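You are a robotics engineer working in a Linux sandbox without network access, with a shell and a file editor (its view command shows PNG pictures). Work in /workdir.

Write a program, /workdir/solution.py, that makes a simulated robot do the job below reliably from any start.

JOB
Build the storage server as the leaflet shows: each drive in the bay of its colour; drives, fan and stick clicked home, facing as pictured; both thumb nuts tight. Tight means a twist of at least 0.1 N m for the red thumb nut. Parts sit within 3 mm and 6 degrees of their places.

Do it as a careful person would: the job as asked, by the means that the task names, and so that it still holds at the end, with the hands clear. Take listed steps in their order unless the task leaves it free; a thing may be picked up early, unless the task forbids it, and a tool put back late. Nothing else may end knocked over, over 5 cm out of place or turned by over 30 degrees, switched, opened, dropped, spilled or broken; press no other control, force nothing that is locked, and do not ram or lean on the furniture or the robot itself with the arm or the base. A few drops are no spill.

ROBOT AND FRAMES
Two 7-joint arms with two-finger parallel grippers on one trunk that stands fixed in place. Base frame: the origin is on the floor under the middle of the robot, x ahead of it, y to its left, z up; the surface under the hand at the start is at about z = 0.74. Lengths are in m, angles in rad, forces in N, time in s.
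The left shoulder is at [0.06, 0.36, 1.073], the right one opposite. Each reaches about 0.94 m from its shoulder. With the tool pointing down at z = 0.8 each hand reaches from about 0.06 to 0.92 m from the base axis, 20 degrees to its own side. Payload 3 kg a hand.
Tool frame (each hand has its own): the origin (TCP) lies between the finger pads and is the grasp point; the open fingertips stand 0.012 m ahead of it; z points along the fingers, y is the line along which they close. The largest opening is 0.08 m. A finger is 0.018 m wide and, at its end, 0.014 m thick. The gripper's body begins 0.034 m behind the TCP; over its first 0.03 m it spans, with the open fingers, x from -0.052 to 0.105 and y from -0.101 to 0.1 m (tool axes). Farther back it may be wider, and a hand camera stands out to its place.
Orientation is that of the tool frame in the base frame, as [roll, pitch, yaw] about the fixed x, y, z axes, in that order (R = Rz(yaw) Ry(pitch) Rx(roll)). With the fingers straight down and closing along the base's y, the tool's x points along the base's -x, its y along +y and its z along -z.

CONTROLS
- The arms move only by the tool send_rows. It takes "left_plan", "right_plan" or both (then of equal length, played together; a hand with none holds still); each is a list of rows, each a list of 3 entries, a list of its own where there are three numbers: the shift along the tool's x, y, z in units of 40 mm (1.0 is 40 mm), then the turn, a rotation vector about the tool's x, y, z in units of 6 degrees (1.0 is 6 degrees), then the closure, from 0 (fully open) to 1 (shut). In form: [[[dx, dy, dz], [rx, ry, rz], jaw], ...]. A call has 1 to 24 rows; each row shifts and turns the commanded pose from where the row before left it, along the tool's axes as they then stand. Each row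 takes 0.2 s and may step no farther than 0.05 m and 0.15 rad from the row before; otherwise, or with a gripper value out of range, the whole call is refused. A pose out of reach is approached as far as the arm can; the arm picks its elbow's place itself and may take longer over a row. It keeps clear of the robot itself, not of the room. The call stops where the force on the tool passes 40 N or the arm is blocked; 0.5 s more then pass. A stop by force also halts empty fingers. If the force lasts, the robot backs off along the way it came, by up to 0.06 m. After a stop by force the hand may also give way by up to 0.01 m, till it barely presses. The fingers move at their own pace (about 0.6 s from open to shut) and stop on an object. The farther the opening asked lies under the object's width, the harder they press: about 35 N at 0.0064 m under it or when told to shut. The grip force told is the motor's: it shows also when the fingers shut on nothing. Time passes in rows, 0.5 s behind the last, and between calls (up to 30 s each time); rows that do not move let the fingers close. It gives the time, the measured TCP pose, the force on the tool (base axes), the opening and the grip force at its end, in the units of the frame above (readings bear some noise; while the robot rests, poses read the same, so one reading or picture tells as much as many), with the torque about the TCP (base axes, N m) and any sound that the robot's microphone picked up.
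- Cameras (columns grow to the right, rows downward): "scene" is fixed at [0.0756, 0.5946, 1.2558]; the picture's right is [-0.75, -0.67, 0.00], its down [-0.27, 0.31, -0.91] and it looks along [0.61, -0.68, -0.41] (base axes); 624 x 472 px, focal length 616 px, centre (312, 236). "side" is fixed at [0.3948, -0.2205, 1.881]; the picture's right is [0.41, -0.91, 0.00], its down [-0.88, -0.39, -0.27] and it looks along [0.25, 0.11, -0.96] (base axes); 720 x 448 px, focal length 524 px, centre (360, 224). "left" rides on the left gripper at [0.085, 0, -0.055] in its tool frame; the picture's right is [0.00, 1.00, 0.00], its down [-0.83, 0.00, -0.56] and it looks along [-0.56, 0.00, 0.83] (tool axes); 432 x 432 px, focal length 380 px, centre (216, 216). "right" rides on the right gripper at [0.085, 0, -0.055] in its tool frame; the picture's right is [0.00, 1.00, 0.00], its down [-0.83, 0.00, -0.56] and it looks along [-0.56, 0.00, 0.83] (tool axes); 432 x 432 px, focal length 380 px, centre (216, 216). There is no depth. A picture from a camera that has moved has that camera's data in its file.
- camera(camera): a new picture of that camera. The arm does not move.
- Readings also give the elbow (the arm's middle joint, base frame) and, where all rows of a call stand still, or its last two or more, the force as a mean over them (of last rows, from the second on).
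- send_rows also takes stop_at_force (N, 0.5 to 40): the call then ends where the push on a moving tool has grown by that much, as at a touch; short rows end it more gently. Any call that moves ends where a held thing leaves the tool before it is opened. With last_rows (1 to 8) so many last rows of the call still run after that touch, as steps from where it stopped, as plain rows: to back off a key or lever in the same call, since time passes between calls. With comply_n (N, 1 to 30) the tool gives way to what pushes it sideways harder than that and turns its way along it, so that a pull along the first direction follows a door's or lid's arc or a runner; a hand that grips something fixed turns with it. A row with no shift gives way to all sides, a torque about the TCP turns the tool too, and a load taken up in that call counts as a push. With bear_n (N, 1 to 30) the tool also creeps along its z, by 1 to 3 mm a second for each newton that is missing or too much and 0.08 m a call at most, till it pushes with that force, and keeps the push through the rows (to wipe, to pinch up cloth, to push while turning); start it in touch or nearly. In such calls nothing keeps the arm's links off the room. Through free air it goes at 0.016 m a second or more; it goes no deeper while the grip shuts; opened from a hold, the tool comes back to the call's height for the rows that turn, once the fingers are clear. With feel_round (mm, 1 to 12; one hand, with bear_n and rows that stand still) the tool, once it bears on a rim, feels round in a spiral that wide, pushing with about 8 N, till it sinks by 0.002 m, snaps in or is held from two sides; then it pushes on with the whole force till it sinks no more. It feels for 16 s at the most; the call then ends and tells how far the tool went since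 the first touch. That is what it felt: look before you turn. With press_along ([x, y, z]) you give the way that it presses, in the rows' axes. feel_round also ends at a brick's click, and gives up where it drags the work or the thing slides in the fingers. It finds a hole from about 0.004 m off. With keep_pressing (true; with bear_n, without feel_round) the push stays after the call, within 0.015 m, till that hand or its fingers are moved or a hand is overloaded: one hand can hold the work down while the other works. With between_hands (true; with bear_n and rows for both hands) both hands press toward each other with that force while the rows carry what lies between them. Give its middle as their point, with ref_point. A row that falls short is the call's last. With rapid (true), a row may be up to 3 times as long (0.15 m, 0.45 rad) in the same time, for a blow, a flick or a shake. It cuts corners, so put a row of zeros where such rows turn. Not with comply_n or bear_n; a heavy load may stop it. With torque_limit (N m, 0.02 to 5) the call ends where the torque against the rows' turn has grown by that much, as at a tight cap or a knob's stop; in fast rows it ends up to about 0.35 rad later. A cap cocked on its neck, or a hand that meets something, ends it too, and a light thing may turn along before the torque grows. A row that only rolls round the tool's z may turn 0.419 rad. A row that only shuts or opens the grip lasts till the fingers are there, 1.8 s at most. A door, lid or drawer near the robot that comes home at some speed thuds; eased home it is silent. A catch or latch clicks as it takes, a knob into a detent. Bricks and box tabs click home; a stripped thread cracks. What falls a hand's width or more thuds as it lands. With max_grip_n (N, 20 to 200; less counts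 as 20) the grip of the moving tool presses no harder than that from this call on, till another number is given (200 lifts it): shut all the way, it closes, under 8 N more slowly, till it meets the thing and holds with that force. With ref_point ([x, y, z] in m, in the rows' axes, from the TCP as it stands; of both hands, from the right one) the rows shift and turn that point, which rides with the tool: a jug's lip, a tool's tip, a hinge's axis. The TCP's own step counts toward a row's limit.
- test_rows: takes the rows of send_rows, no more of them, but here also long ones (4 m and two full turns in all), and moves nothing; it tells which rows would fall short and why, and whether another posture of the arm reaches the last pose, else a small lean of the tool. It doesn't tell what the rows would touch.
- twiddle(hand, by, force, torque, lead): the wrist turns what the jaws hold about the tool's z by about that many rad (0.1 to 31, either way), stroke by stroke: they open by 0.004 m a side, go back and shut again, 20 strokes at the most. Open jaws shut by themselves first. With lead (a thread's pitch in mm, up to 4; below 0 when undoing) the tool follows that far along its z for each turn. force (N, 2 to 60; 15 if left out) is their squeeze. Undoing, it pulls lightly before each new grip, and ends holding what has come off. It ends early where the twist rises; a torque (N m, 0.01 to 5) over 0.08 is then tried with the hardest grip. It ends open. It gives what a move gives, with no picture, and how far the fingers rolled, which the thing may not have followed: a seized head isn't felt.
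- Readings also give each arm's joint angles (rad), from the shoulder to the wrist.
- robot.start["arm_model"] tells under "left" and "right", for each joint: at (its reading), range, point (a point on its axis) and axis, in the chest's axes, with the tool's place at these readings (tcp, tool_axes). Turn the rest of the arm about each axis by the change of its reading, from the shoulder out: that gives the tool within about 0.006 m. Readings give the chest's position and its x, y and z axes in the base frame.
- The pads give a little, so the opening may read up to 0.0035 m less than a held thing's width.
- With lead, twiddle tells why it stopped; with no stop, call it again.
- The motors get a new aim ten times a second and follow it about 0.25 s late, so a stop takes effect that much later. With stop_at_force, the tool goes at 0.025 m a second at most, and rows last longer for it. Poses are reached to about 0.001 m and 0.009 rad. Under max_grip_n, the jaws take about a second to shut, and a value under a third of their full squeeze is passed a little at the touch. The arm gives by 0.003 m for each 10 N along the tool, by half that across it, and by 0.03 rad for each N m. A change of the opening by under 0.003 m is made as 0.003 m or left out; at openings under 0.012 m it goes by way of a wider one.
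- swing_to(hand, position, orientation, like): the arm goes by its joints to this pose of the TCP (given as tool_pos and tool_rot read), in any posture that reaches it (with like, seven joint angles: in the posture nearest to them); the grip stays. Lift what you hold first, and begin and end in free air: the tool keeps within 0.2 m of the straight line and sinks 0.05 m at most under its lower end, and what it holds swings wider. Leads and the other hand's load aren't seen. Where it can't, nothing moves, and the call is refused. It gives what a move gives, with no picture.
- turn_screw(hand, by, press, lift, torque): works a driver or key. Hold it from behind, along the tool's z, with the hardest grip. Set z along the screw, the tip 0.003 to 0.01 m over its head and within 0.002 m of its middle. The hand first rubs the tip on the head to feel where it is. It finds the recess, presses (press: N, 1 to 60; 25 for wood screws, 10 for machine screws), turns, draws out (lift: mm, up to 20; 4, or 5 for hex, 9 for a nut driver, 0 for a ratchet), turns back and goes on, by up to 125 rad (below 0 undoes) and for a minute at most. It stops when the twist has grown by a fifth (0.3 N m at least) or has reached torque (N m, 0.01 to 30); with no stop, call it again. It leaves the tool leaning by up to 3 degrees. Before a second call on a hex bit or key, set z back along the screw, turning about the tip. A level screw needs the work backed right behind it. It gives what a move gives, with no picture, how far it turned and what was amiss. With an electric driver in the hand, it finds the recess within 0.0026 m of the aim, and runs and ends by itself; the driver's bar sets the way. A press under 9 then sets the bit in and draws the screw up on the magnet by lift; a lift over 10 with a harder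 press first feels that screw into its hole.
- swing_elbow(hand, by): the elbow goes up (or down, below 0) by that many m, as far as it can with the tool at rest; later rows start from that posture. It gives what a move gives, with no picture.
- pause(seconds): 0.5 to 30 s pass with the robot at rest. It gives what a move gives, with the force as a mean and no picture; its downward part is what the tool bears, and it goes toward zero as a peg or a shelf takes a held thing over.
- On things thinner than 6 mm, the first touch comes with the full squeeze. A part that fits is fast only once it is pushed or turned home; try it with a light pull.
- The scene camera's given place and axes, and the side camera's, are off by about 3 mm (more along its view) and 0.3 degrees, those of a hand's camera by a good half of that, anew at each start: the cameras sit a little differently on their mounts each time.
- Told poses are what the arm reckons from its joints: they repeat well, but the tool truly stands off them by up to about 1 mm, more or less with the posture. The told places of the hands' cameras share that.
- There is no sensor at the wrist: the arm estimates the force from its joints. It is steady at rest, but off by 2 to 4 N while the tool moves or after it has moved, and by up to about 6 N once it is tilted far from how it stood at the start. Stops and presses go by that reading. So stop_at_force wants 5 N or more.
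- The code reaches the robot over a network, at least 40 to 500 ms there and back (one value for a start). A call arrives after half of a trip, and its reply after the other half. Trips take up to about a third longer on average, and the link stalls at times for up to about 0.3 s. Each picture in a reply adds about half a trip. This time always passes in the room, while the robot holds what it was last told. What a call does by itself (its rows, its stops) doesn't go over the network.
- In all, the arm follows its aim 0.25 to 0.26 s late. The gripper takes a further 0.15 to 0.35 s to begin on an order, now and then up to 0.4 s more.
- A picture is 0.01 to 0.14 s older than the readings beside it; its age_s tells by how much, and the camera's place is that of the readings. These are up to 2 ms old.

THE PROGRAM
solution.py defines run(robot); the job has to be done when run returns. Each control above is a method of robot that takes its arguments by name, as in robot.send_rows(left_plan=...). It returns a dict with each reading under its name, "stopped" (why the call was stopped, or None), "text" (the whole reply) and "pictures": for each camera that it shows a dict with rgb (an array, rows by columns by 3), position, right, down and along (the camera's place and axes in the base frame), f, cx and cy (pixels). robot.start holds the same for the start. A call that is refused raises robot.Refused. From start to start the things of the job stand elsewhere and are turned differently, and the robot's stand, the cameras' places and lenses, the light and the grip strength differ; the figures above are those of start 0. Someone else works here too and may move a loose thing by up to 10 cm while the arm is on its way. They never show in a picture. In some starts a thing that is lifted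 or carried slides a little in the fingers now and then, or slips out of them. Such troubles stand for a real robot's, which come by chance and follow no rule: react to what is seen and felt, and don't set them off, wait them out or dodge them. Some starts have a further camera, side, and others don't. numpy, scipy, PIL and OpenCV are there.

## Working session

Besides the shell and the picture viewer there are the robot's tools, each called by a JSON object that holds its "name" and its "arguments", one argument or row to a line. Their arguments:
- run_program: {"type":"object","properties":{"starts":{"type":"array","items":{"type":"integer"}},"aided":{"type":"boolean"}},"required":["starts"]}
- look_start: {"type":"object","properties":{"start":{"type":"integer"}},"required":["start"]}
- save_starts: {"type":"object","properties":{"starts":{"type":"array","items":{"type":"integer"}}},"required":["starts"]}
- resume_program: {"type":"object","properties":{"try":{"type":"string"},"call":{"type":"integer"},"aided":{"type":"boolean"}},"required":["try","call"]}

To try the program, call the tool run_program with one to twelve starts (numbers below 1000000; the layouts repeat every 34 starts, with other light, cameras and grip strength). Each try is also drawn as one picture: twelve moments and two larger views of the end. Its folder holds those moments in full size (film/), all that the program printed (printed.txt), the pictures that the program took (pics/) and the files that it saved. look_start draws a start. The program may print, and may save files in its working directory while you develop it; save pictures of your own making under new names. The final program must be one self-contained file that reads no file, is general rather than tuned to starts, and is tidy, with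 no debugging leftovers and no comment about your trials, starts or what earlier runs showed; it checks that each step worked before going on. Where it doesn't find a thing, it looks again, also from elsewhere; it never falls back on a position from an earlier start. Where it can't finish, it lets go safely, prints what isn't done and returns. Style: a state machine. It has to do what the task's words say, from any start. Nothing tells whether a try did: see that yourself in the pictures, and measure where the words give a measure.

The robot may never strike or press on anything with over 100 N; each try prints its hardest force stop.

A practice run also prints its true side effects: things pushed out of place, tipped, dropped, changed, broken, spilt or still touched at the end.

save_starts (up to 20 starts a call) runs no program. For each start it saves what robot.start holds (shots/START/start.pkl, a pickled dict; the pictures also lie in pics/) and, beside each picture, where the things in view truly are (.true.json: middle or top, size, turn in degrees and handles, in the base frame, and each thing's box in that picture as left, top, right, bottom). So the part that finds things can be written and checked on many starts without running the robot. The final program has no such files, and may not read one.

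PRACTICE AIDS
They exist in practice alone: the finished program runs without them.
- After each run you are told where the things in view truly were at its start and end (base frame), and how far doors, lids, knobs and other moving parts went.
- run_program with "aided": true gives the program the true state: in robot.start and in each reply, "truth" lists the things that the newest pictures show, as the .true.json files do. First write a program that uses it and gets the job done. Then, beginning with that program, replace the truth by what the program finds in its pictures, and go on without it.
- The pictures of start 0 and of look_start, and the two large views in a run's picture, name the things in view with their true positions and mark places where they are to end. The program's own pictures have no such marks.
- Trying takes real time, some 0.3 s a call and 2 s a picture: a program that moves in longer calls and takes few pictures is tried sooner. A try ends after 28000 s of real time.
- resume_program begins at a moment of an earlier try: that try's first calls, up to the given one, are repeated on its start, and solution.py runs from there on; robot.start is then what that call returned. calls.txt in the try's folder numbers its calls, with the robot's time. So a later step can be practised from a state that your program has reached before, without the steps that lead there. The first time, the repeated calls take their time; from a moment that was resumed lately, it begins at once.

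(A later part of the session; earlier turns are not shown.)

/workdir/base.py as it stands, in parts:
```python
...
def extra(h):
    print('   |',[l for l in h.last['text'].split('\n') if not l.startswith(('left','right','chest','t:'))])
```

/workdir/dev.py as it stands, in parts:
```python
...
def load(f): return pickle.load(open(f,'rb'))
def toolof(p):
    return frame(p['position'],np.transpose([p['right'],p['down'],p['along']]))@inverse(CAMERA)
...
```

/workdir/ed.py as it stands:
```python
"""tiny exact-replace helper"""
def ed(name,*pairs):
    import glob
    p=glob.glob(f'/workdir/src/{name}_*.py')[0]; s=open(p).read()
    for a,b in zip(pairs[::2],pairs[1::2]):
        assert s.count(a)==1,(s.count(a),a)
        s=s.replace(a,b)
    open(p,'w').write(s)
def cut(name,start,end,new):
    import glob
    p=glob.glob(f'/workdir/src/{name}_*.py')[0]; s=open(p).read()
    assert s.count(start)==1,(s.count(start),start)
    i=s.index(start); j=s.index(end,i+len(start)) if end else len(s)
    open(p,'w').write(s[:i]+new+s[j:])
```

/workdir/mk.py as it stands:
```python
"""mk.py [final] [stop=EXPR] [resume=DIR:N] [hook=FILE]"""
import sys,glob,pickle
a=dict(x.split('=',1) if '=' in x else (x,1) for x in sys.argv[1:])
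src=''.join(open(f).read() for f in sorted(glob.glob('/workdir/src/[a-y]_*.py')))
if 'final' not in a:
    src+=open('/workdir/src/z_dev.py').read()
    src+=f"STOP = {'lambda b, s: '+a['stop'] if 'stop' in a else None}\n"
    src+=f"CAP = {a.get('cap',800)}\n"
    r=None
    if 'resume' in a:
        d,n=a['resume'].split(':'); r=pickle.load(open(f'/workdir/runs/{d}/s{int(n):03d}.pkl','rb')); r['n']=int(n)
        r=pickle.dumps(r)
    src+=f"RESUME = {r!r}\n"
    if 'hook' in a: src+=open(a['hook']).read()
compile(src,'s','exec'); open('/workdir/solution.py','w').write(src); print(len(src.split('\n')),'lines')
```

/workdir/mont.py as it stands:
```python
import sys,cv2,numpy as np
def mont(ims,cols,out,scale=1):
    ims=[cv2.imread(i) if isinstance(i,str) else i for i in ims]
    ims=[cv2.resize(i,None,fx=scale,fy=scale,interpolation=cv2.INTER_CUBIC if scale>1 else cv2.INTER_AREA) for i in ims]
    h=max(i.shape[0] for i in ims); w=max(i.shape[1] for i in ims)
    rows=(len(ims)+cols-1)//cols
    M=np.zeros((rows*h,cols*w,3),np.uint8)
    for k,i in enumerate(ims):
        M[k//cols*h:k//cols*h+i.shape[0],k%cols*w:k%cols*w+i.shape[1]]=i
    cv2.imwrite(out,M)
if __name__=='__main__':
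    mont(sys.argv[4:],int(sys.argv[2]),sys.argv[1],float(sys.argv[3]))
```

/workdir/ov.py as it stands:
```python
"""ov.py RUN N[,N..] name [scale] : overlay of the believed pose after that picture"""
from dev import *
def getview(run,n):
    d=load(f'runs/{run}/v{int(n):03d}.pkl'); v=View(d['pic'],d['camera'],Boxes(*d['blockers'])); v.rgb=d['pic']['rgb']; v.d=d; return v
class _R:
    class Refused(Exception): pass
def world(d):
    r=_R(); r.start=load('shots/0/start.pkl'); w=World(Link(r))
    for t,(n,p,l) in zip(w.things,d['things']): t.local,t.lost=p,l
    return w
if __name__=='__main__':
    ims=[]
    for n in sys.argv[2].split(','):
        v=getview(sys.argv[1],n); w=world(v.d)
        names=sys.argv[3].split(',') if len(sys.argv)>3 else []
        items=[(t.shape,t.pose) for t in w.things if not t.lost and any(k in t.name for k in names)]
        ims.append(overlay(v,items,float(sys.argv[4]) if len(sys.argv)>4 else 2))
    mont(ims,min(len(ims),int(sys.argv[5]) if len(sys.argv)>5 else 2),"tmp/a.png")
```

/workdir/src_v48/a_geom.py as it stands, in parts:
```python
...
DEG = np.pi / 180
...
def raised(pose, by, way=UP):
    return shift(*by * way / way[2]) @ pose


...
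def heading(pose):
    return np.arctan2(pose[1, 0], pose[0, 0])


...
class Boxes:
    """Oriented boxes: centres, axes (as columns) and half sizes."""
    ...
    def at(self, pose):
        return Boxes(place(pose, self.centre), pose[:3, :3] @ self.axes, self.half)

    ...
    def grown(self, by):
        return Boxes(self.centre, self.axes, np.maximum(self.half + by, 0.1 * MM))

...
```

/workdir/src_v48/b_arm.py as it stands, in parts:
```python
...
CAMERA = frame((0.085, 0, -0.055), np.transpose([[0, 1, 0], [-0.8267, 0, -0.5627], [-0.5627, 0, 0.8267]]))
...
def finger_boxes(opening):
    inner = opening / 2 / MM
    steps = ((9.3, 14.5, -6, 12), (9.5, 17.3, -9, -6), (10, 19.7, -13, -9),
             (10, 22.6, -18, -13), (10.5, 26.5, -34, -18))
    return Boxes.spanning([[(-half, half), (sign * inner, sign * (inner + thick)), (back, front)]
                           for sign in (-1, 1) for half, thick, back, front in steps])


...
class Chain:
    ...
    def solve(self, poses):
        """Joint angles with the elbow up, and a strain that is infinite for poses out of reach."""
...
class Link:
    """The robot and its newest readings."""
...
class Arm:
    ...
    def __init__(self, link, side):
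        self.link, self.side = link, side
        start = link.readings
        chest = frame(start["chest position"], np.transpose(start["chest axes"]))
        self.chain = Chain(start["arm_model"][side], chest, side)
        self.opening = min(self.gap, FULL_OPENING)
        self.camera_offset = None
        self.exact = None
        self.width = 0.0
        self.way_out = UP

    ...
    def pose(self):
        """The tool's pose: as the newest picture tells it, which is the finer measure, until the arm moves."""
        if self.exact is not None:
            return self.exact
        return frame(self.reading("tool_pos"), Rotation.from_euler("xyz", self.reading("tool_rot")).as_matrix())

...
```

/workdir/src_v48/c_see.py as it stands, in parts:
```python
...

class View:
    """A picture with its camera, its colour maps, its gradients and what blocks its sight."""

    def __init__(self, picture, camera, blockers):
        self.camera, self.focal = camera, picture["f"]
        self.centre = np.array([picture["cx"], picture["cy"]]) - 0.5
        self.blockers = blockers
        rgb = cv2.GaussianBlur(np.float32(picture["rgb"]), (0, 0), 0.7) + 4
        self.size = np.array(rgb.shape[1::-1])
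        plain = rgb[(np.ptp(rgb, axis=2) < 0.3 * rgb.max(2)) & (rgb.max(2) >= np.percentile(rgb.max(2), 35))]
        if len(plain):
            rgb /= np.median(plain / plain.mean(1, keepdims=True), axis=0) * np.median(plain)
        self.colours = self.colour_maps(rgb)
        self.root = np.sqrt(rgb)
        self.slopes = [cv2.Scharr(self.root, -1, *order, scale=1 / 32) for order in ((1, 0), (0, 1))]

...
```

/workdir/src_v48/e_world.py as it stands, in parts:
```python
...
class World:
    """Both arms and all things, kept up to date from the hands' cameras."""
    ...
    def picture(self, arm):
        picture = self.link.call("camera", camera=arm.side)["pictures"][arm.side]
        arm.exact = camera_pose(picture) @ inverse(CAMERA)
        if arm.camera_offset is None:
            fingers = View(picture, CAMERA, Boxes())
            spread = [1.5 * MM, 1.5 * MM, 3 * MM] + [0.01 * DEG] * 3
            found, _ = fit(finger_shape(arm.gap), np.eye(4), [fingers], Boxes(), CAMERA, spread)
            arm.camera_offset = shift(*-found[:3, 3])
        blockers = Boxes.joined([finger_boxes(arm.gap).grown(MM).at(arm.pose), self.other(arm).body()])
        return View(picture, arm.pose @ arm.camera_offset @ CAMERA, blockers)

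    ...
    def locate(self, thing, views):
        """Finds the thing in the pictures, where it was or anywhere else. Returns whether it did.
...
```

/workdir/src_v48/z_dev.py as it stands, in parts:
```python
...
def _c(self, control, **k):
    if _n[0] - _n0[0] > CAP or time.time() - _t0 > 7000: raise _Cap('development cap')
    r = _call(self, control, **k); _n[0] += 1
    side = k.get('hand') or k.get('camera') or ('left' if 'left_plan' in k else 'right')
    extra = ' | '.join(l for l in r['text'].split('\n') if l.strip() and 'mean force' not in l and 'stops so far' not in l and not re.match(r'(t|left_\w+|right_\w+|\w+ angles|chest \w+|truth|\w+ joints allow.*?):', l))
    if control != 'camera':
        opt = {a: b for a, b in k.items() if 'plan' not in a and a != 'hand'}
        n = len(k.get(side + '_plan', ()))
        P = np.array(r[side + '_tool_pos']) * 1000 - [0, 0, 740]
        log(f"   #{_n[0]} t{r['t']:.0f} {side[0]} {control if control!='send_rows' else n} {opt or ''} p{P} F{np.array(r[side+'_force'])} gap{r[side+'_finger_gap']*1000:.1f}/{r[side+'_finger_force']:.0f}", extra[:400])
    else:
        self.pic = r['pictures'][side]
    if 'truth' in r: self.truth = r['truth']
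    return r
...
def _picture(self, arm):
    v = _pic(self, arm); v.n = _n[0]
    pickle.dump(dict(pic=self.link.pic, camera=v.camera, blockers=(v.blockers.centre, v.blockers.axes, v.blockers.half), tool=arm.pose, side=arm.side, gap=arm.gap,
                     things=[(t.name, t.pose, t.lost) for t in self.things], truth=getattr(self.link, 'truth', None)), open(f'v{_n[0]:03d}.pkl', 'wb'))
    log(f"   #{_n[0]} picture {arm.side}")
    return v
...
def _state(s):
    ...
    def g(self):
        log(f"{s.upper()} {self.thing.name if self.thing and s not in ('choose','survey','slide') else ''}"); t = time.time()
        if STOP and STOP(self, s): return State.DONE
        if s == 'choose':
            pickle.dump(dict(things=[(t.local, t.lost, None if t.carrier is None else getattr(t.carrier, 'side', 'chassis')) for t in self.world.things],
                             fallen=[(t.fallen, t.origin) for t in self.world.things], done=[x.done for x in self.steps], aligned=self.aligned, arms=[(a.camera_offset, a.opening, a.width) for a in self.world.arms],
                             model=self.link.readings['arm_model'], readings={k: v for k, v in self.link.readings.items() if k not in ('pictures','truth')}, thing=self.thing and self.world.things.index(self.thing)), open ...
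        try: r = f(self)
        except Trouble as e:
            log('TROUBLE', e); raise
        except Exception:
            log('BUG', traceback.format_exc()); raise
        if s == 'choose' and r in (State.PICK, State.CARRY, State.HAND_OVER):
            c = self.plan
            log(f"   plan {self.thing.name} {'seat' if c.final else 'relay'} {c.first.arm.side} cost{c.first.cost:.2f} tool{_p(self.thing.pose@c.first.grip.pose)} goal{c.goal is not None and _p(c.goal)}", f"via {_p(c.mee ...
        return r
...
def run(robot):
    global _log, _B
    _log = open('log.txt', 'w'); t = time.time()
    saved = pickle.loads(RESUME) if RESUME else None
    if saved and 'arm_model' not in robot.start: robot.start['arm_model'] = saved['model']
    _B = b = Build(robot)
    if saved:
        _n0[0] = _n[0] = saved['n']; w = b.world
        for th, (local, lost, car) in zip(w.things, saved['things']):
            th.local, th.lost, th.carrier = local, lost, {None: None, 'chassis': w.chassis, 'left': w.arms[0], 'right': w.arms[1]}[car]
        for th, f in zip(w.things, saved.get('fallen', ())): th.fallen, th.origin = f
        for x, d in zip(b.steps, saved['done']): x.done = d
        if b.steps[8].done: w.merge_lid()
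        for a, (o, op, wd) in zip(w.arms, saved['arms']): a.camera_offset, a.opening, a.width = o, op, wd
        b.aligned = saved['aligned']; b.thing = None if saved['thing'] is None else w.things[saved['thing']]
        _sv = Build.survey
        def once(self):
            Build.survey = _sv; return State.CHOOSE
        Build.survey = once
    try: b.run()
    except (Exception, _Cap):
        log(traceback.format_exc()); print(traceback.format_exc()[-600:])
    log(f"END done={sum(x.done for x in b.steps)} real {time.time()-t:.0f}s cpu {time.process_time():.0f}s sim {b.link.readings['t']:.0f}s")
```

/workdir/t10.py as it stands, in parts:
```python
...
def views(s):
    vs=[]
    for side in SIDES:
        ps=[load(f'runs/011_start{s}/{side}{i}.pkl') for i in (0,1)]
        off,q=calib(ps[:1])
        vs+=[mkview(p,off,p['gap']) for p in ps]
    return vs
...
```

View /workdir/tmp/a.png

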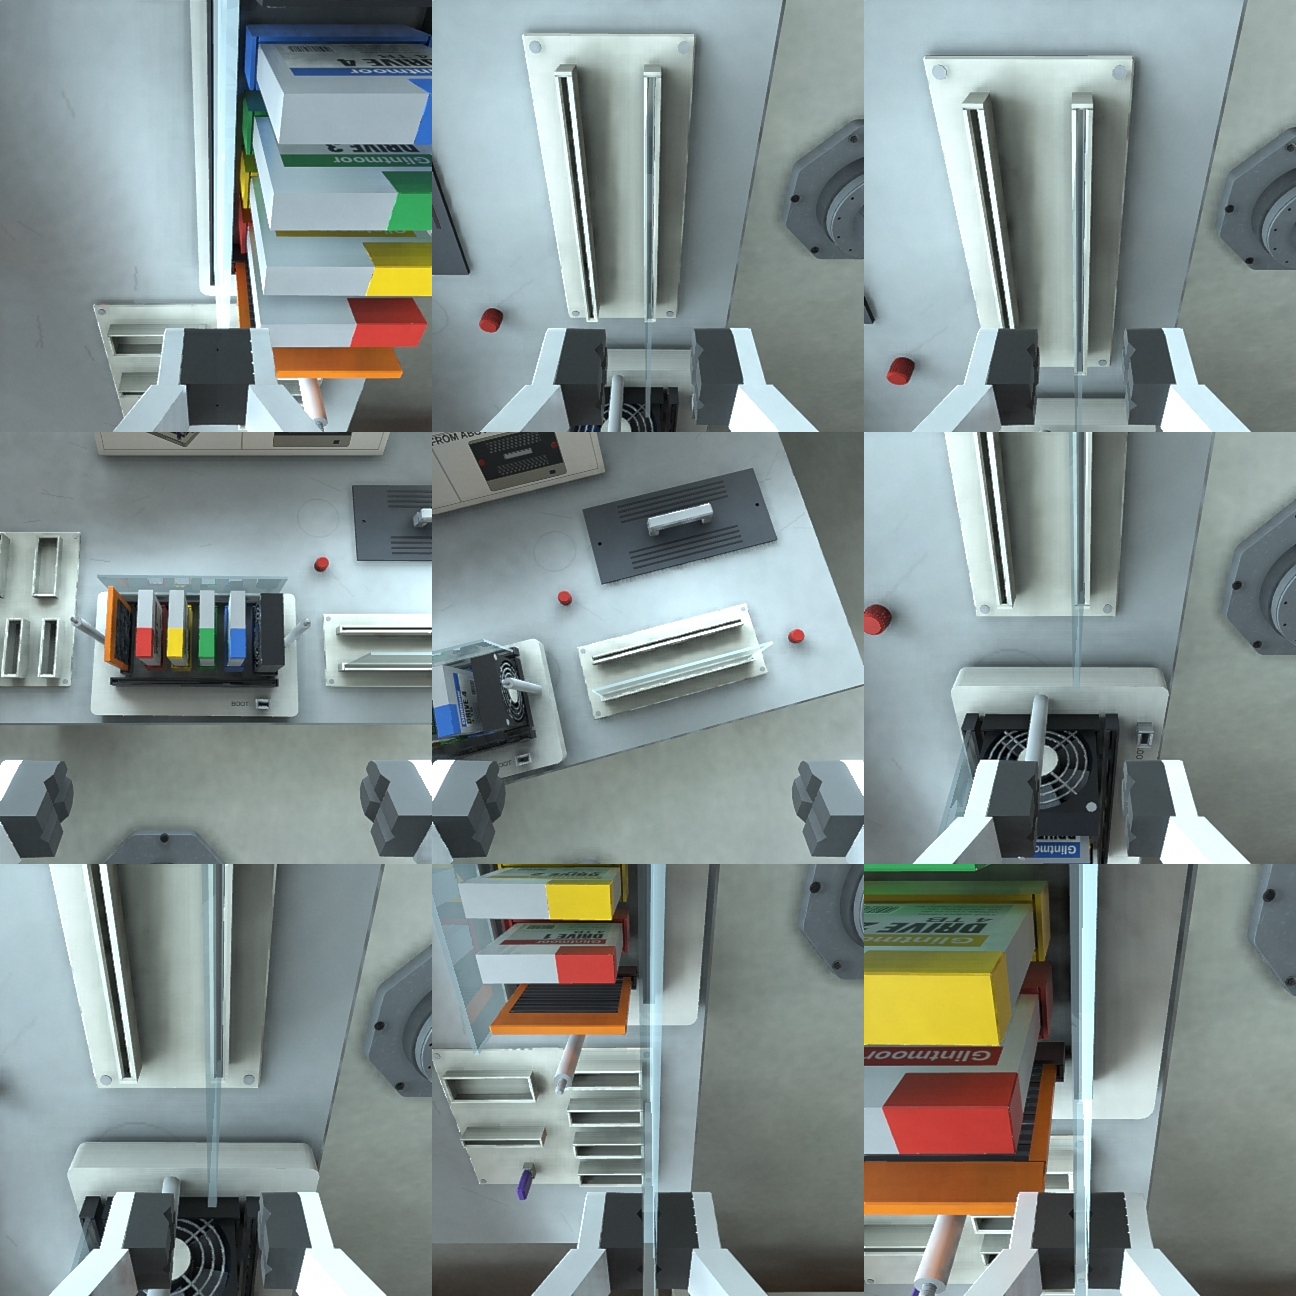

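```bash
cd /workdir; python - <<'EOF'
from ed import *
ed('c','''class View:
    """A picture with its camera, its colour maps, its gradients and what blocks its sight."""

    def __init__(self, picture, camera, blockers):
''','''def colour_cast(picture):
    """The tint that the camera gives to the grey bench, which fills most of this picture."""
    rgb = np.float32(picture["rgb"]).reshape(-1, 3) + 4
    bright = rgb[rgb.max(1) >= np.percentile(rgb.max(1), 35)]
    return np.median(bright / bright.mean(1, keepdims=True), axis=0)


class View:
    """A picture with its camera, its colour maps, its gradients and what blocks its sight."""

    def __init__(self, picture, camera, blockers, cast=1):
''','''        rgb = cv2.GaussianBlur(np.float32(picture["rgb"]), (0, 0), 0.7) + 4
''','''        rgb = (cv2.GaussianBlur(np.float32(picture["rgb"]), (0, 0), 0.7) + 4) / cast
''')
ed('b',"        self.camera_offset = None\n","        self.camera_offset, self.cast = None, 1\n")
ed('e','''            fingers = View(picture, CAMERA, Boxes())
''','''            arm.cast = colour_cast(picture)
            fingers = View(picture, CAMERA, Boxes(), arm.cast)
''',"arm.camera_offset @ CAMERA, blockers)","arm.camera_offset @ CAMERA, blockers, arm.cast)")
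ed('z',"tool=arm.pose, side=arm.side,","tool=arm.pose, cast=arm.cast, side=arm.side,",
"arms=[(a.camera_offset, a.opening, a.width) for a in self.world.arms],","arms=[(a.camera_offset, a.opening, a.width) for a in self.world.arms], casts=[a.cast for a in self.world.arms],",
"        b.aligned = saved['aligned'];","        for a, c in zip(w.arms, saved.get('casts', ())): a.cast = c\n        b.aligned = saved['aligned'];",
"gap{r[side+'_finger_gap']*1000:.1f}/{r[side+'_finger_force']:.0f}\", extra[:400])","gap{r[side+'_finger_gap']*1000:.1f}/{r[side+'_finger_force']:.0f}\", extra[:400], 'J', np.round(r[side+'_joint angles'], 2).tolist())")
s=open('ov.py').read().replace("Boxes(*d['blockers'])); v.rgb","Boxes(*d['blockers']),d.get('cast',1)); v.rgb"); open('ov.py','w').write(s)
EOF
cat > tmp/t1151.py <<'EOF'
from dev import *
class R:
    class Refused(Exception): pass
r=R(); r.start=load('shots/0/start.pkl'); w=World(Link(r)); views=[]; casts={}
for n in ('005_left','008_left','015_right','018_right'):
    p=json.load(open(f'runs/056_start1151/pics/{n}.json')); p['rgb']=cv2.imread(f'runs/056_start1151/pics/{n}.png')[...,::-1].copy()
    c=casts.setdefault(n[4:],colour_cast(p)); T=toolof(p)
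    views.append(View(p,T@CAMERA,finger_boxes(0.05 if n in('005_left','015_right') else 0.08).grown(0.002).at(T),c)); print(c.dtype,views[-1].root.dtype)
bf=best_fit; marks=[]
def best_fit(*a):
    p,m=bf(*a); marks.append(round(m,2)); return p,m
import dev; dev.best_fit=best_fit
for t in w.things:
    marks.clear(); print(t.name,w.locate(t,views),t.sure,max(marks),t.pose[:3,3]*1000,round(heading(t.pose)/DEG))
EOF
PYTHONPATH=$PYTHONPATH:. python tmp/t1151.py; python mk.py cap=600
```

```text
float32 float32
float32 float32
float32 float32
float32 float32
bench True 0.6 0.77 [ 518.12 -101.19  740.  ] -90
leaflet True 0.4 0.53 [909.8  -90.33 740.07] -88
chassis True 0.55 0.56 [704.06 -21.66 738.44] -20
lid True 0.55 0.78 [ 872.77 -447.46  740.22] -12
panel rack True 0.6 0.82 [ 616.17 -369.54  740.08] -90
blue drive True 0.52 0.67 [609.47 209.98 744.15] -90
green drive True 0.52 0.68 [609.55 115.4  744.17] -90
yellow drive True 0.52 0.7 [609.73 255.38 744.06] -89
red drive True 0.52 0.71 [609.39 162.08 744.16] -90
dust filter True 0.45 0.57 [724.52 195.77 744.17] -90
boot stick True 0.25 0.39 [709.54 256.14 744.19] -96
rack True 0.55 0.68 [609.34 184.79 740.09] -90
side panel True 0.3 0.73 [ 591.76 -369.55  744.16] -90
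side panel True 0.3 0.59 [ 640.56 -369.46  744.24] -90
fan True 0.65 0.74 [857.5  115.25 753.65] -2
thumb nut True 0.65 0.79 [ 529.82 -286.76  740.  ] -90
thumb nut False 0.65 0.58 [0. 0. 0.] -90
2588 lines
```

{"name": "run_program", "arguments": {
  "starts": [1151,1154,1157],
  "aided": false
}}

```text
start 1151: the program ran to its end; ended at 1359 s after 367 calls; force stops 0; side effects: none; picture: runs/057_start1151/film.png
truly, at the start (base frame, m): server chassis middle [0.694, -0.037, 0.812], turned -21.0 degrees; dust filter middle [0.725, 0.195, 0.792], turned -90.0 degrees; clear side panel middle [0.586, -0.37, 0.795], turned -90.0 degrees; clear side panel middle [0.634, -0.37, 0.795], turned -90.0 degrees; server lid middle [0.865, -0.447, 0.754], turned -12.0 degrees; red taped drive middle [0.61, 0.161, 0.794], turned -90.0 degrees; yellow taped drive middle [0.61, 0.255, 0.794], turned -90.0 degrees; green taped drive middle [0.61, 0.114, 0.794], turned -90.0 degrees; blue taped drive middle [0.61, 0.208, 0.794], turned -90.0 degrees; server fan middle [0.829, 0.142, 0.755], turned 0.0 degrees; red thumb nut middle [0.562, -0.209, 0.747], turned 121.0 degrees; red thumb nut middle [0.525, -0.287, 0.747], turned -178.0 degrees; purple boot stick middle [0.71, 0.255, 0.765], turned -90.0 degrees
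truly, at the end (base frame, m): server chassis middle [0.603, -0.08, 0.812], turned -87.0 degrees; dust filter middle [0.613, 0.006, 0.816], turned -87.0 degrees; clear side panel middle [0.566, -0.082, 0.819], turned -87.0 degrees; clear side panel middle [0.67, -0.076, 0.819], turned -87.0 degrees; server lid middle [0.618, -0.079, 0.886], turned -87.0 degrees; red taped drive middle [0.615, -0.031, 0.82], turned -87.0 degrees; yellow taped drive middle [0.616, -0.063, 0.82], turned -87.0 degrees; green taped drive middle [0.618, -0.095, 0.82], turned -87.0 degrees; blue taped drive middle [0.619, -0.127, 0.82], turned -87.0 degrees; server fan middle [0.621, -0.166, 0.808], turned -87.0 degrees; red thumb nut middle [0.612, 0.038, 0.883], turned 109.0 degrees; red thumb nut middle [0.623, -0.196, 0.883], turned 170.0 degrees; purple boot stick middle [0.542, -0.168, 0.789], turned -87.0 degrees
truly, parts that move: shipping carton right flap turns from 0 (shut) to 200 (open) degrees: 150 at the start, 150 to 150 on the way, 150 at the end
The server is built.

start 1154: the program ran to its end; ended at 1213 s after 330 calls; force stops 0; side effects: none; picture: runs/057_start1154/film.png
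truly, at the start (base frame, m): server chassis middle [0.751, -0.122, 0.812], turned -98.0 degrees; dust filter middle [0.775, 0.145, 0.792], turned -90.0 degrees; clear side panel middle [0.636, -0.42, 0.795], turned -90.0 degrees; clear side panel middle [0.684, -0.42, 0.795], turned -90.0 degrees; server lid middle [0.847, -0.483, 0.754], turned -90.0 degrees; red taped drive middle [0.66, 0.111, 0.794], turned -90.0 degrees; yellow taped drive middle [0.66, 0.205, 0.794], turned -90.0 degrees; green taped drive middle [0.66, 0.064, 0.794], turned -90.0 degrees; blue taped drive middle [0.66, 0.158, 0.794], turned -90.0 degrees; server fan middle [0.641, 0.307, 0.752], turned 173.0 degrees; red thumb nut middle [0.781, -0.3, 0.747], turned 63.0 degrees; red thumb nut middle [0.603, -0.224, 0.747], turned 149.0 degrees; purple boot stick middle [0.76, 0.205, 0.765], turned -90.0 degrees
truly, at the end (base frame, m): server chassis middle [0.649, -0.127, 0.812], turned -90.0 degrees; dust filter middle [0.664, -0.042, 0.816], turned -90.0 degrees; clear side panel middle [0.61, -0.128, 0.819], turned -90.0 degrees; clear side panel middle [0.716, -0.128, 0.819], turned -90.0 degrees; server lid middle [0.664, -0.127, 0.886], turned -90.0 degrees; red taped drive middle [0.664, -0.08, 0.82], turned -90.0 degrees; yellow taped drive middle [0.663, -0.112, 0.82], turned -90.0 degrees; green taped drive middle [0.663, -0.144, 0.82], turned -90.0 degrees; blue taped drive middle [0.663, -0.176, 0.82], turned -91.0 degrees; server fan middle [0.663, -0.215, 0.808], turned -90.0 degrees; red thumb nut middle [0.663, -0.245, 0.883], turned 41.0 degrees; red thumb nut middle [0.664, -0.011, 0.883], turned 133.0 degrees; purple boot stick middle [0.584, -0.212, 0.789],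 turned -90.0 degrees
truly, parts that move: shipping carton right flap turns from 0 (shut) to 200 (open) degrees: 150 at the start, 150 to 150 on the way, 150 at the end
The server is built.

start 1157: the program ran to its end; ended at 1311 s after 359 calls; force stops 0; side effects: none; picture: runs/057_start1157/film.png
truly, at the start (base frame, m): server chassis middle [0.779, -0.148, 0.812], turned 77.0 degrees; dust filter middle [0.775, 0.145, 0.792], turned -90.0 degrees; clear side panel middle [0.636, -0.42, 0.795], turned -90.0 degrees; clear side panel middle [0.684, -0.42, 0.795], turned -90.0 degrees; server lid middle [0.828, -0.446, 0.754], turned -83.0 degrees; red taped drive middle [0.66, 0.111, 0.794], turned -90.0 degrees; yellow taped drive middle [0.66, 0.205, 0.794], turned -90.0 degrees; green taped drive middle [0.66, 0.064, 0.794], turned -90.0 degrees; blue taped drive middle [0.66, 0.158, 0.794], turned -90.0 degrees; server fan middle [0.87, 0.235, 0.755], turned 20.0 degrees; red thumb nut middle [0.642, -0.254, 0.747], turned 55.0 degrees; red thumb nut middle [0.578, 0.175, 0.747], turned -21.0 degrees; purple boot stick middle [0.76, 0.205, 0.765], turned -90.0 degrees
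truly, at the end (base frame, m): server chassis middle [0.655, -0.132, 0.812], turned -86.0 degrees; dust filter middle [0.663, -0.046, 0.816], turned -86.0 degrees; clear side panel middle [0.615, -0.135, 0.819], turned -86.0 degrees; clear side panel middle [0.723, -0.127, 0.819], turned -86.0 degrees; server lid middle [0.669, -0.131, 0.886], turned -86.0 degrees; red taped drive middle [0.665, -0.083, 0.82], turned -86.0 degrees; yellow taped drive middle [0.668, -0.115, 0.82], turned -86.0 degrees; green taped drive middle [0.67, -0.147, 0.82], turned -86.0 degrees; blue taped drive middle [0.673, -0.179, 0.82], turned -86.0 degrees; server fan middle [0.676, -0.217, 0.808], turned -86.0 degrees; red thumb nut middle [0.678, -0.247, 0.883], turned 47.0 degrees; red thumb nut middle [0.66, -0.014, 0.883], turned -32.0 degrees; purple boot stick middle [0.597, -0.221, 0.789], turned -86.0 degrees
truly, parts that move: shipping carton right flap turns from 0 (shut) to 200 (open) degrees: 150 at the start, 150 to 150 on the way, 150 at the end
The server is built.
```

```bash
cd /workdir; cp -r src src_v49; cat > h10.py <<'EOF'

def run(robot):
    s = robot.start
    for k in s:
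        if k.startswith(('left', 'right')): print(k, s[k])
    print(s['text'][-600:])
    pickle.dump({k: v for k, v in s.items() if k != 'pictures'}, open('state.pkl', 'wb'))
EOF
python mk.py hook=h10.py; for n in 239 246 248 252 254 257; do cat runs/056_start1157/pics/${n}_left.json | cut -c1-170; echo; done
```

```text
2595 lines
{"position": [0.6447, 0.0261, 1.1397], "right": [-0.9375, 0.006, -0.3478], "down": [0.1092, 0.9545, -0.2777], "along": [0.3303, -0.2982, -0.8956], "f": 380.4, "cx": 216.0

{"position": [0.9295, 0.2849, 0.9295], "right": [0.0021, -1.0, 0.0014], "down": [-0.9447, -0.0016, 0.3281], "along": [-0.3281, -0.0019, -0.9447], "f": 380.4, "cx": 216.0,

{"position": [0.9304, 0.285, 0.9058], "right": [0.002, -1.0, 0.0062], "down": [-0.9421, 0.0001, 0.3353], "along": [-0.3353, -0.0065, -0.9421], "f": 380.4, "cx": 216.0, "c

{"position": [0.9303, 0.2834, 1.0007], "right": [-0.0058, -1.0, -0.0055], "down": [-0.9421, 0.0036, 0.3354], "along": [-0.3354, 0.0071, -0.9421], "f": 380.4, "cx": 216.0,

{"position": [0.8611, 0.2874, 1.0316], "right": [0.0082, -0.9997, 0.0225], "down": [-0.9526, -0.0146, -0.3037], "along": [0.304, -0.019, -0.9525], "f": 380.4, "cx": 216.0

{"position": [0.8515, 0.2833, 0.9586], "right": [0.0053, -0.9999, -0.0099], "down": [-0.9293, -0.0012, -0.3694], "along": [0.3693, 0.0111, -0.9292], "f": 380.4, "cx": 216
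```

{"name": "resume_program", "arguments": {
  "try": "056_start1157",
  "call": 223
}}

```text
start 1157: the program ran to its end; ended at 673 s after 0 calls; force stops 0; side effects: wnas fan is still touched; picture: runs/058_start1157/film.png
truly, at the start (base frame, m): server chassis middle [0.779, -0.148, 0.812], turned 77.0 degrees; dust filter middle [0.775, 0.145, 0.792], turned -90.0 degrees; clear side panel middle [0.636, -0.42, 0.795], turned -90.0 degrees; clear side panel middle [0.684, -0.42, 0.795], turned -90.0 degrees; server lid middle [0.828, -0.446, 0.754], turned -83.0 degrees; red taped drive middle [0.66, 0.111, 0.794], turned -90.0 degrees; yellow taped drive middle [0.66, 0.205, 0.794], turned -90.0 degrees; green taped drive middle [0.66, 0.064, 0.794], turned -90.0 degrees; blue taped drive middle [0.66, 0.158, 0.794], turned -90.0 degrees; server fan middle [0.87, 0.235, 0.755], turned 20.0 degrees; red thumb nut middle [0.642, -0.254, 0.747], turned 55.0 degrees; red thumb nut middle [0.578, 0.175, 0.747], turned -21.0 degrees; purple boot stick middle [0.76, 0.205, 0.765], turned -90.0 degrees
truly, at the end (base frame, m): server chassis middle [0.655, -0.131, 0.812], turned -86.0 degrees; dust filter middle [0.775, 0.145, 0.792], turned -90.0 degrees; clear side panel middle [0.636, -0.42, 0.795], turned -90.0 degrees; clear side panel middle [0.684, -0.42, 0.795], turned -90.0 degrees; server lid middle [0.828, -0.446, 0.754], turned -83.0 degrees; red taped drive middle [0.666, -0.083, 0.82], turned -86.0 degrees; yellow taped drive middle [0.668, -0.115, 0.82], turned -86.0 degrees; green taped drive middle [0.67, -0.146, 0.82], turned -86.0 degrees; blue taped drive middle [0.672, -0.178, 0.82], turned -86.0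 degrees; server fan middle [0.846, 0.22, 0.966], turned 138.0 degrees; red thumb nut middle [0.688, -0.593, 0.747], turned 54.0 degrees; red thumb nut middle [0.578, 0.175, 0.747], turned -21.0 degrees; purple boot stick middle [0.76, 0.205, 0.765], turned -90.0 degrees; leaflet middle [1.047, -0.058, 0.873], turned -88.0 degrees
left_tool_pos [0.8132, 0.2332, 1.0073]
left_tool_rot [2.412, -0.291, 1.085]
left_force [1.1, 0.0, -0.2]
left_moment [0.06, -0.12, -0.02]
left_finger_gap 0.0246
left_finger_force 27.7
left_joint angles [0.257, 0.836, -0.22, 0.984, -2.838, -0.569, 0.955]
left_elbow [0.3429, 0.3038, 1.225]
left hand out of reach, approached as far as the arm can row 1 (row 1: joint 5, 6 at its end (1 is at the shoulder); short by 0.004 m and 0.07 rad)
right_tool_pos [0.4508, -0.5006, 1.1212]
right_tool_rot [-3.138, -0.002, -3.136]
right_force [-2.0, 1.6, -0.5]
right_moment [-0.12, -0.24, -0.06]
right_finger_gap 0.029
right_finger_force 0.0
right_joint angles [-0.106, -0.45, -0.209, 2.389, -0.101, 1.196, -0.265]
right_elbow [-0.0059, -0.37, 1.3929]
left joints allow a turn about the tool's z of [4.538, -1.222]
oached as far as the arm can: row 1 (row 1: joint 5, 6 at its end (1 is at the shoulder); short by 0.004 m and 0.07 rad)
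right_tool_pos: [0.4508, -0.5006, 1.1212]
right_tool_rot: [-3.138, -0.002, -3.136]
right_force: [-2.0, 1.6, -0.5]
right_moment: [-0.12, -0.24, -0.06]
right_finger_gap: 0.029
right_finger_force: 0.0
right_joint angles: [-0.106, -0.45, -0.209, 2.389, -0.101, 1.196, -0.265]
right_elbow: [-0.0059, -0.37, 1.3929]
left joints allow a turn about the tool's z of: [4.538, -1.222]
chest position: [-0.0001, -0.0001, 1.073]
chest axes: [[1.0, 0.0, 0.0], [0.0, 1.0, 0.0], [0.0, 0.0, 1.0]]
```

```bash
cd /workdir; cat > tmp/j6.py <<'EOF'
from dev import *
class R:
    class Refused(Exception): pass
r=R(); r.start=load('shots/0/start.pkl'); w=World(Link(r)); A={a.side:a for a in w.arms}
print(A['left'].chain.low,A['left'].chain.high)
for n in (246,252,254,257):
    p=json.load(open(f'runs/056_start1157/pics/{n}_left.json')); T=toolof(p); print(n,T[:3,3],np.arccos(-T[2,2])/DEG,*A['left'].chain.solve([T,raised(T,-0.04)]))
rows=[]
for f in sorted(glob.glob('runs/05[2-7]_*/v*.pkl')):
    d=load(f); rows.append((f,d['side'],d['tool']))
for side in A:
    rs=[x for x in rows if x[1]==side]; J,S=A[side].chain.solve([x[2] for x in rs])
    print(side,len(rs),np.percentile(J[:,5],[0.1,0.5,1,2,5,50]),np.percentile(np.abs(J[:,4]),[50,95,99,99.9]))
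    for k in np.argsort(J[:,5])[:14]: print('  ',rs[k][0][5:],J[k],round(S[k],2),rs[k][2][:3,3],round(np.arccos(-rs[k][2][2,2])/DEG))
EOF
PYTHONPATH=$PYTHONPATH:. python tmp/j6.py; python - <<'EOF'
import re,glob,numpy as np
J=[eval(m) for f in glob.glob('/workdir/runs/057*/log.txt') for m in re.findall(r' J (\[.*\])',open(f).read())]
J=np.array(J); print(len(J),np.percentile(np.abs(J[:,4]),[50,90,99,100]),np.percentile(J[:,5],[0,1,5,50]))
EOF
```

```text
[-2.78 -1.65 -2.78  0.75 -2.78 -0.5  -3.57] [2.78 1.65 2.78 2.96 2.78 3.04 2.  ]
246 [0.86 0.28 0.85] 15.07077972827952 [[ 0.1   0.96 -0.01  1.23 -0.03  0.69 -3.02]
 [ 0.1   1.03 -0.01  1.2  -0.03  0.64 -3.02]] [0.33 0.37]
252 [0.86 0.28 0.93] 14.633040473264053 [[ 0.11  0.85 -0.01  1.22 -0.03  0.81 -3.03]
 [ 0.11  0.91 -0.01  1.23 -0.03  0.75 -3.03]] [0.31 0.32]
254 [0.85 0.29 0.93] 51.936112617389384 [[ 0.27  0.78 -0.21  1.72 -0.04 -0.24 -2.9 ]
 [ 0.26  0.86 -0.2   1.68 -0.01 -0.29 -2.91]] [0.48 0.58]
257 [0.85 0.28 0.86] 55.922881344302986 [[ 0.33  0.98 -0.28  1.65  0.04 -0.42 -2.9 ]
 [ 0.32  1.08 -0.28  1.59  0.06 -0.45 -2.89]] [0.91 1.05]
left 1701 [-0.27 -0.26 -0.18 -0.1   0.18  0.79] [0.02 0.9  1.36 1.45]
   052_start1124/v342.pkl [ 0.2   0.66 -0.12  2.15 -0.03 -0.28 -2.97] 0.58 [0.71 0.31 0.82] 35
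   052_start1106/v212.pkl [ 0.29  0.54 -0.2   2.25 -0.05 -0.28  0.21] 0.49 [0.69 0.3  0.86] 37
   052_start1106/v232.pkl [ 0.35  0.55 -0.27  2.25 -0.08 -0.27  0.26] 0.48 [0.69 0.3  0.86] 37
   053_start1125/v380.pkl [ 0.43  0.69 -0.28  2.13 -0.08 -0.27 -2.79] 0.51 [0.71 0.25 0.82] 36
   053_start1128/v339.pkl [ 0.01  0.64 -0.    2.17 -0.   -0.27 -3.12] 0.63 [0.71 0.36 0.82] 34
   053_start1133/v331.pkl [ 0.24  0.66 -0.16  2.15 -0.04 -0.27 -2.9 ] 0.53 [0.71 0.31 0.82] 35
   052_start1106/v260.pkl [ 0.35  0.55 -0.26  2.25 -0.08 -0.26  0.25] 0.47 [0.69 0.3  0.86] 36
   054_start1132/v319.pkl [ 0.14  0.65 -0.05  2.16 -0.01 -0.26 -3.  ] 0.56 [0.71 0.31 0.82] 34
   053_start1134/v317.pkl [ 0.19  0.65 -0.11  2.15 -0.03 -0.26 -2.97] 0.54 [0.71 0.31 0.82] 35
   052_start1106/v193.pkl [ 0.31  0.54 -0.22  2.25 -0.07 -0.25  0.22] 0.45 [0.69 0.3  0.86] 36
   053_start1130/v356.pkl [-0.03  0.64  0.04  2.16  0.01 -0.25 -3.16] 0.63 [0.71 0.36 0.82] 34
   054_start1140/v199.pkl [ 0.31  0.58 -0.22  2.18 -0.06 -0.24  0.23] 0.42 [0.71 0.3  0.86] 37
   054_start1140/v180.pkl [ 0.29  0.57 -0.2   2.17 -0.06 -0.22  0.23] 0.39 [0.71 0.3  0.86] 36
   052_start1116/v440.pkl [-0.03  0.64  0.04  2.15  0.01 -0.21 -3.16] 0.57 [0.71 0.35 0.82] 32
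right 1979 [0.1  0.18 0.19 0.25 0.35 0.82] [0.01 0.86 1.33 1.47]
   054_start1140/v246.pkl [-0.07  0.94  0.5   1.53  0.33 -0.08 -2.08] 0.3 [ 0.85 -0.13  0.9 ] 50
   052_start1116/v371.pkl [ 0.56  0.72 -0.39  2.   -0.51  0.08  1.41] 0.24 [ 0.7  -0.23  0.8 ] 28
   054_start1140/v244.pkl [ 0.06  0.85  0.34  1.4   0.44  0.1  -2.06] 0.21 [ 0.88 -0.13  0.97] 50
   053_start1125/v473.pkl [ 0.27  0.09  0.    2.45 -1.51  0.15 -1.46] 0.22 [ 0.55 -0.16  0.93] 35
   054_start1144/v519.pkl [-0.25 -0.37  0.03  2.57 -0.13  0.16 -2.97] 0.38 [ 0.58 -0.46  1.15] 44
   054_start1140/v452.pkl [-0.24 -0.37  0.03  2.57 -0.11  0.17 -2.99] 0.39 [ 0.58 -0.47  1.15] 44
   052_start1116/v140.pkl [-0.24 -0.38  0.03  2.57 -0.12  0.17 -2.97] 0.39 [ 0.58 -0.47  1.15] 44
   054_start1132/v598.pkl [-0.25 -0.37  0.04  2.57 -0.15  0.17 -2.95] 0.38 [ 0.58 -0.46  1.15] 44
   054_start1132/v537.pkl [-0.25 -0.38  0.04  2.57 -0.15  0.17 -2.96] 0.38 [ 0.58 -0.46  1.15] 44
   053_start1125/v471.pkl [-0.24 -0.37  0.03  2.57 -0.12  0.18 -2.98] 0.38 [ 0.58 -0.46  1.15] 44
   054_start1132/v474.pkl [-0.24 -0.37  0.03  2.57 -0.13  0.18 -2.97] 0.38 [ 0.58 -0.46  1.15] 44
   054_start1132/v336.pkl [-0.25 -0.37  0.03  2.57 -0.14  0.18 -2.96] 0.38 [ 0.58 -0.47  1.15] 44
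   052_start1111/v117.pkl [-0.24 -0.37  0.03  2.57 -0.13  0.18 -2.97] 0.38 [ 0.58 -0.46  1.15] 44
   054_start1144/v369.pkl [-0.25 -0.37  0.03  2.56 -0.14  0.18 -2.97] 0.37 [ 0.58 -0.46  1.15] 44
802 [0.22   0.75   1.3493 1.51  ] [-0.29   -0.1091  0.4305  0.82  ]
```

```bash
cd /workdir && ls && wc -l src/*.py && diff -rq src src_v49; ls runs | tail -20
```

```text
F.sh
L.sh
base.py
crp.py
dev.py
dev_shape.py
drops.py
ed.py
ex1.py
ex2.py
ex3.py
ex4.py
ex5.py
ex6.py
ex7.py
final_v48.py
h1.py
h10.py
h2.py
h3.py
h4.py
h5.py
h6.py
h7.py
h8.py
h9.py
held.py
hv.py
lay.py
lg.sh
lint.py
meas.py
mk.py
mont.py
nutv.py
ov.py
pics
pk.py
rs.py
runs
shots
slides.py
slips.py
solution.py
src
src_v33
src_v38
src_v39
src_v40
src_v41
src_v42
src_v43
src_v44
src_v45
src_v46
src_v47
src_v48
src_v49
start0
sv.py
t1.py
t10.py
t11.py
t12.py
t13.py
t14.py
t15.py
t16.py
t17.py
t18.py
t19.py
t2.py
t20.py
t21.py
t22.py
t23.py
t24.py
t25.py
t26.py
t27.py
t28.py
t29.py
t3.py
t30.py
t31.py
t32.py
t33.py
t34.py
t35.py
t36.py
t37.py
t38.py
t39.py
t4.py
t40.py
t41.py
t42.py
t43.py
t44.py
t45.py
t46.py
t47.py
t5.py
t50.py
t51.py
t52.py
t53.py
t54.py
t55.py
t56.py
t57.py
t58.py
t59.py
t6.py
t60.py
t61.py
t62.py
t63.py
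t64.py
t65.py
t66.py
t67.py
t68.py
t69.py
t7.py
t8.py
t9.py
tg.py
tmp
tp.sh
tplan.py
tr.py
wrap.py
   158 src/a_geom.py
   227 src/b_arm.py
   453 src/c_see.py
   195 src/d_shapes.py
   385 src/e_world.py
   426 src/f_plan.py
   644 src/g_job.py
    96 src/z_dev.py
  2584 total
054_start1145
054_start1146
054_start1147
055_start1138
056_start1148
056_start1149
056_start1150
056_start1151
056_start1152
056_start1153
056_start1154
056_start1155
056_start1156
056_start1157
056_start1158
056_start1159
057_start1151
057_start1154
057_start1157
058_start1157
```

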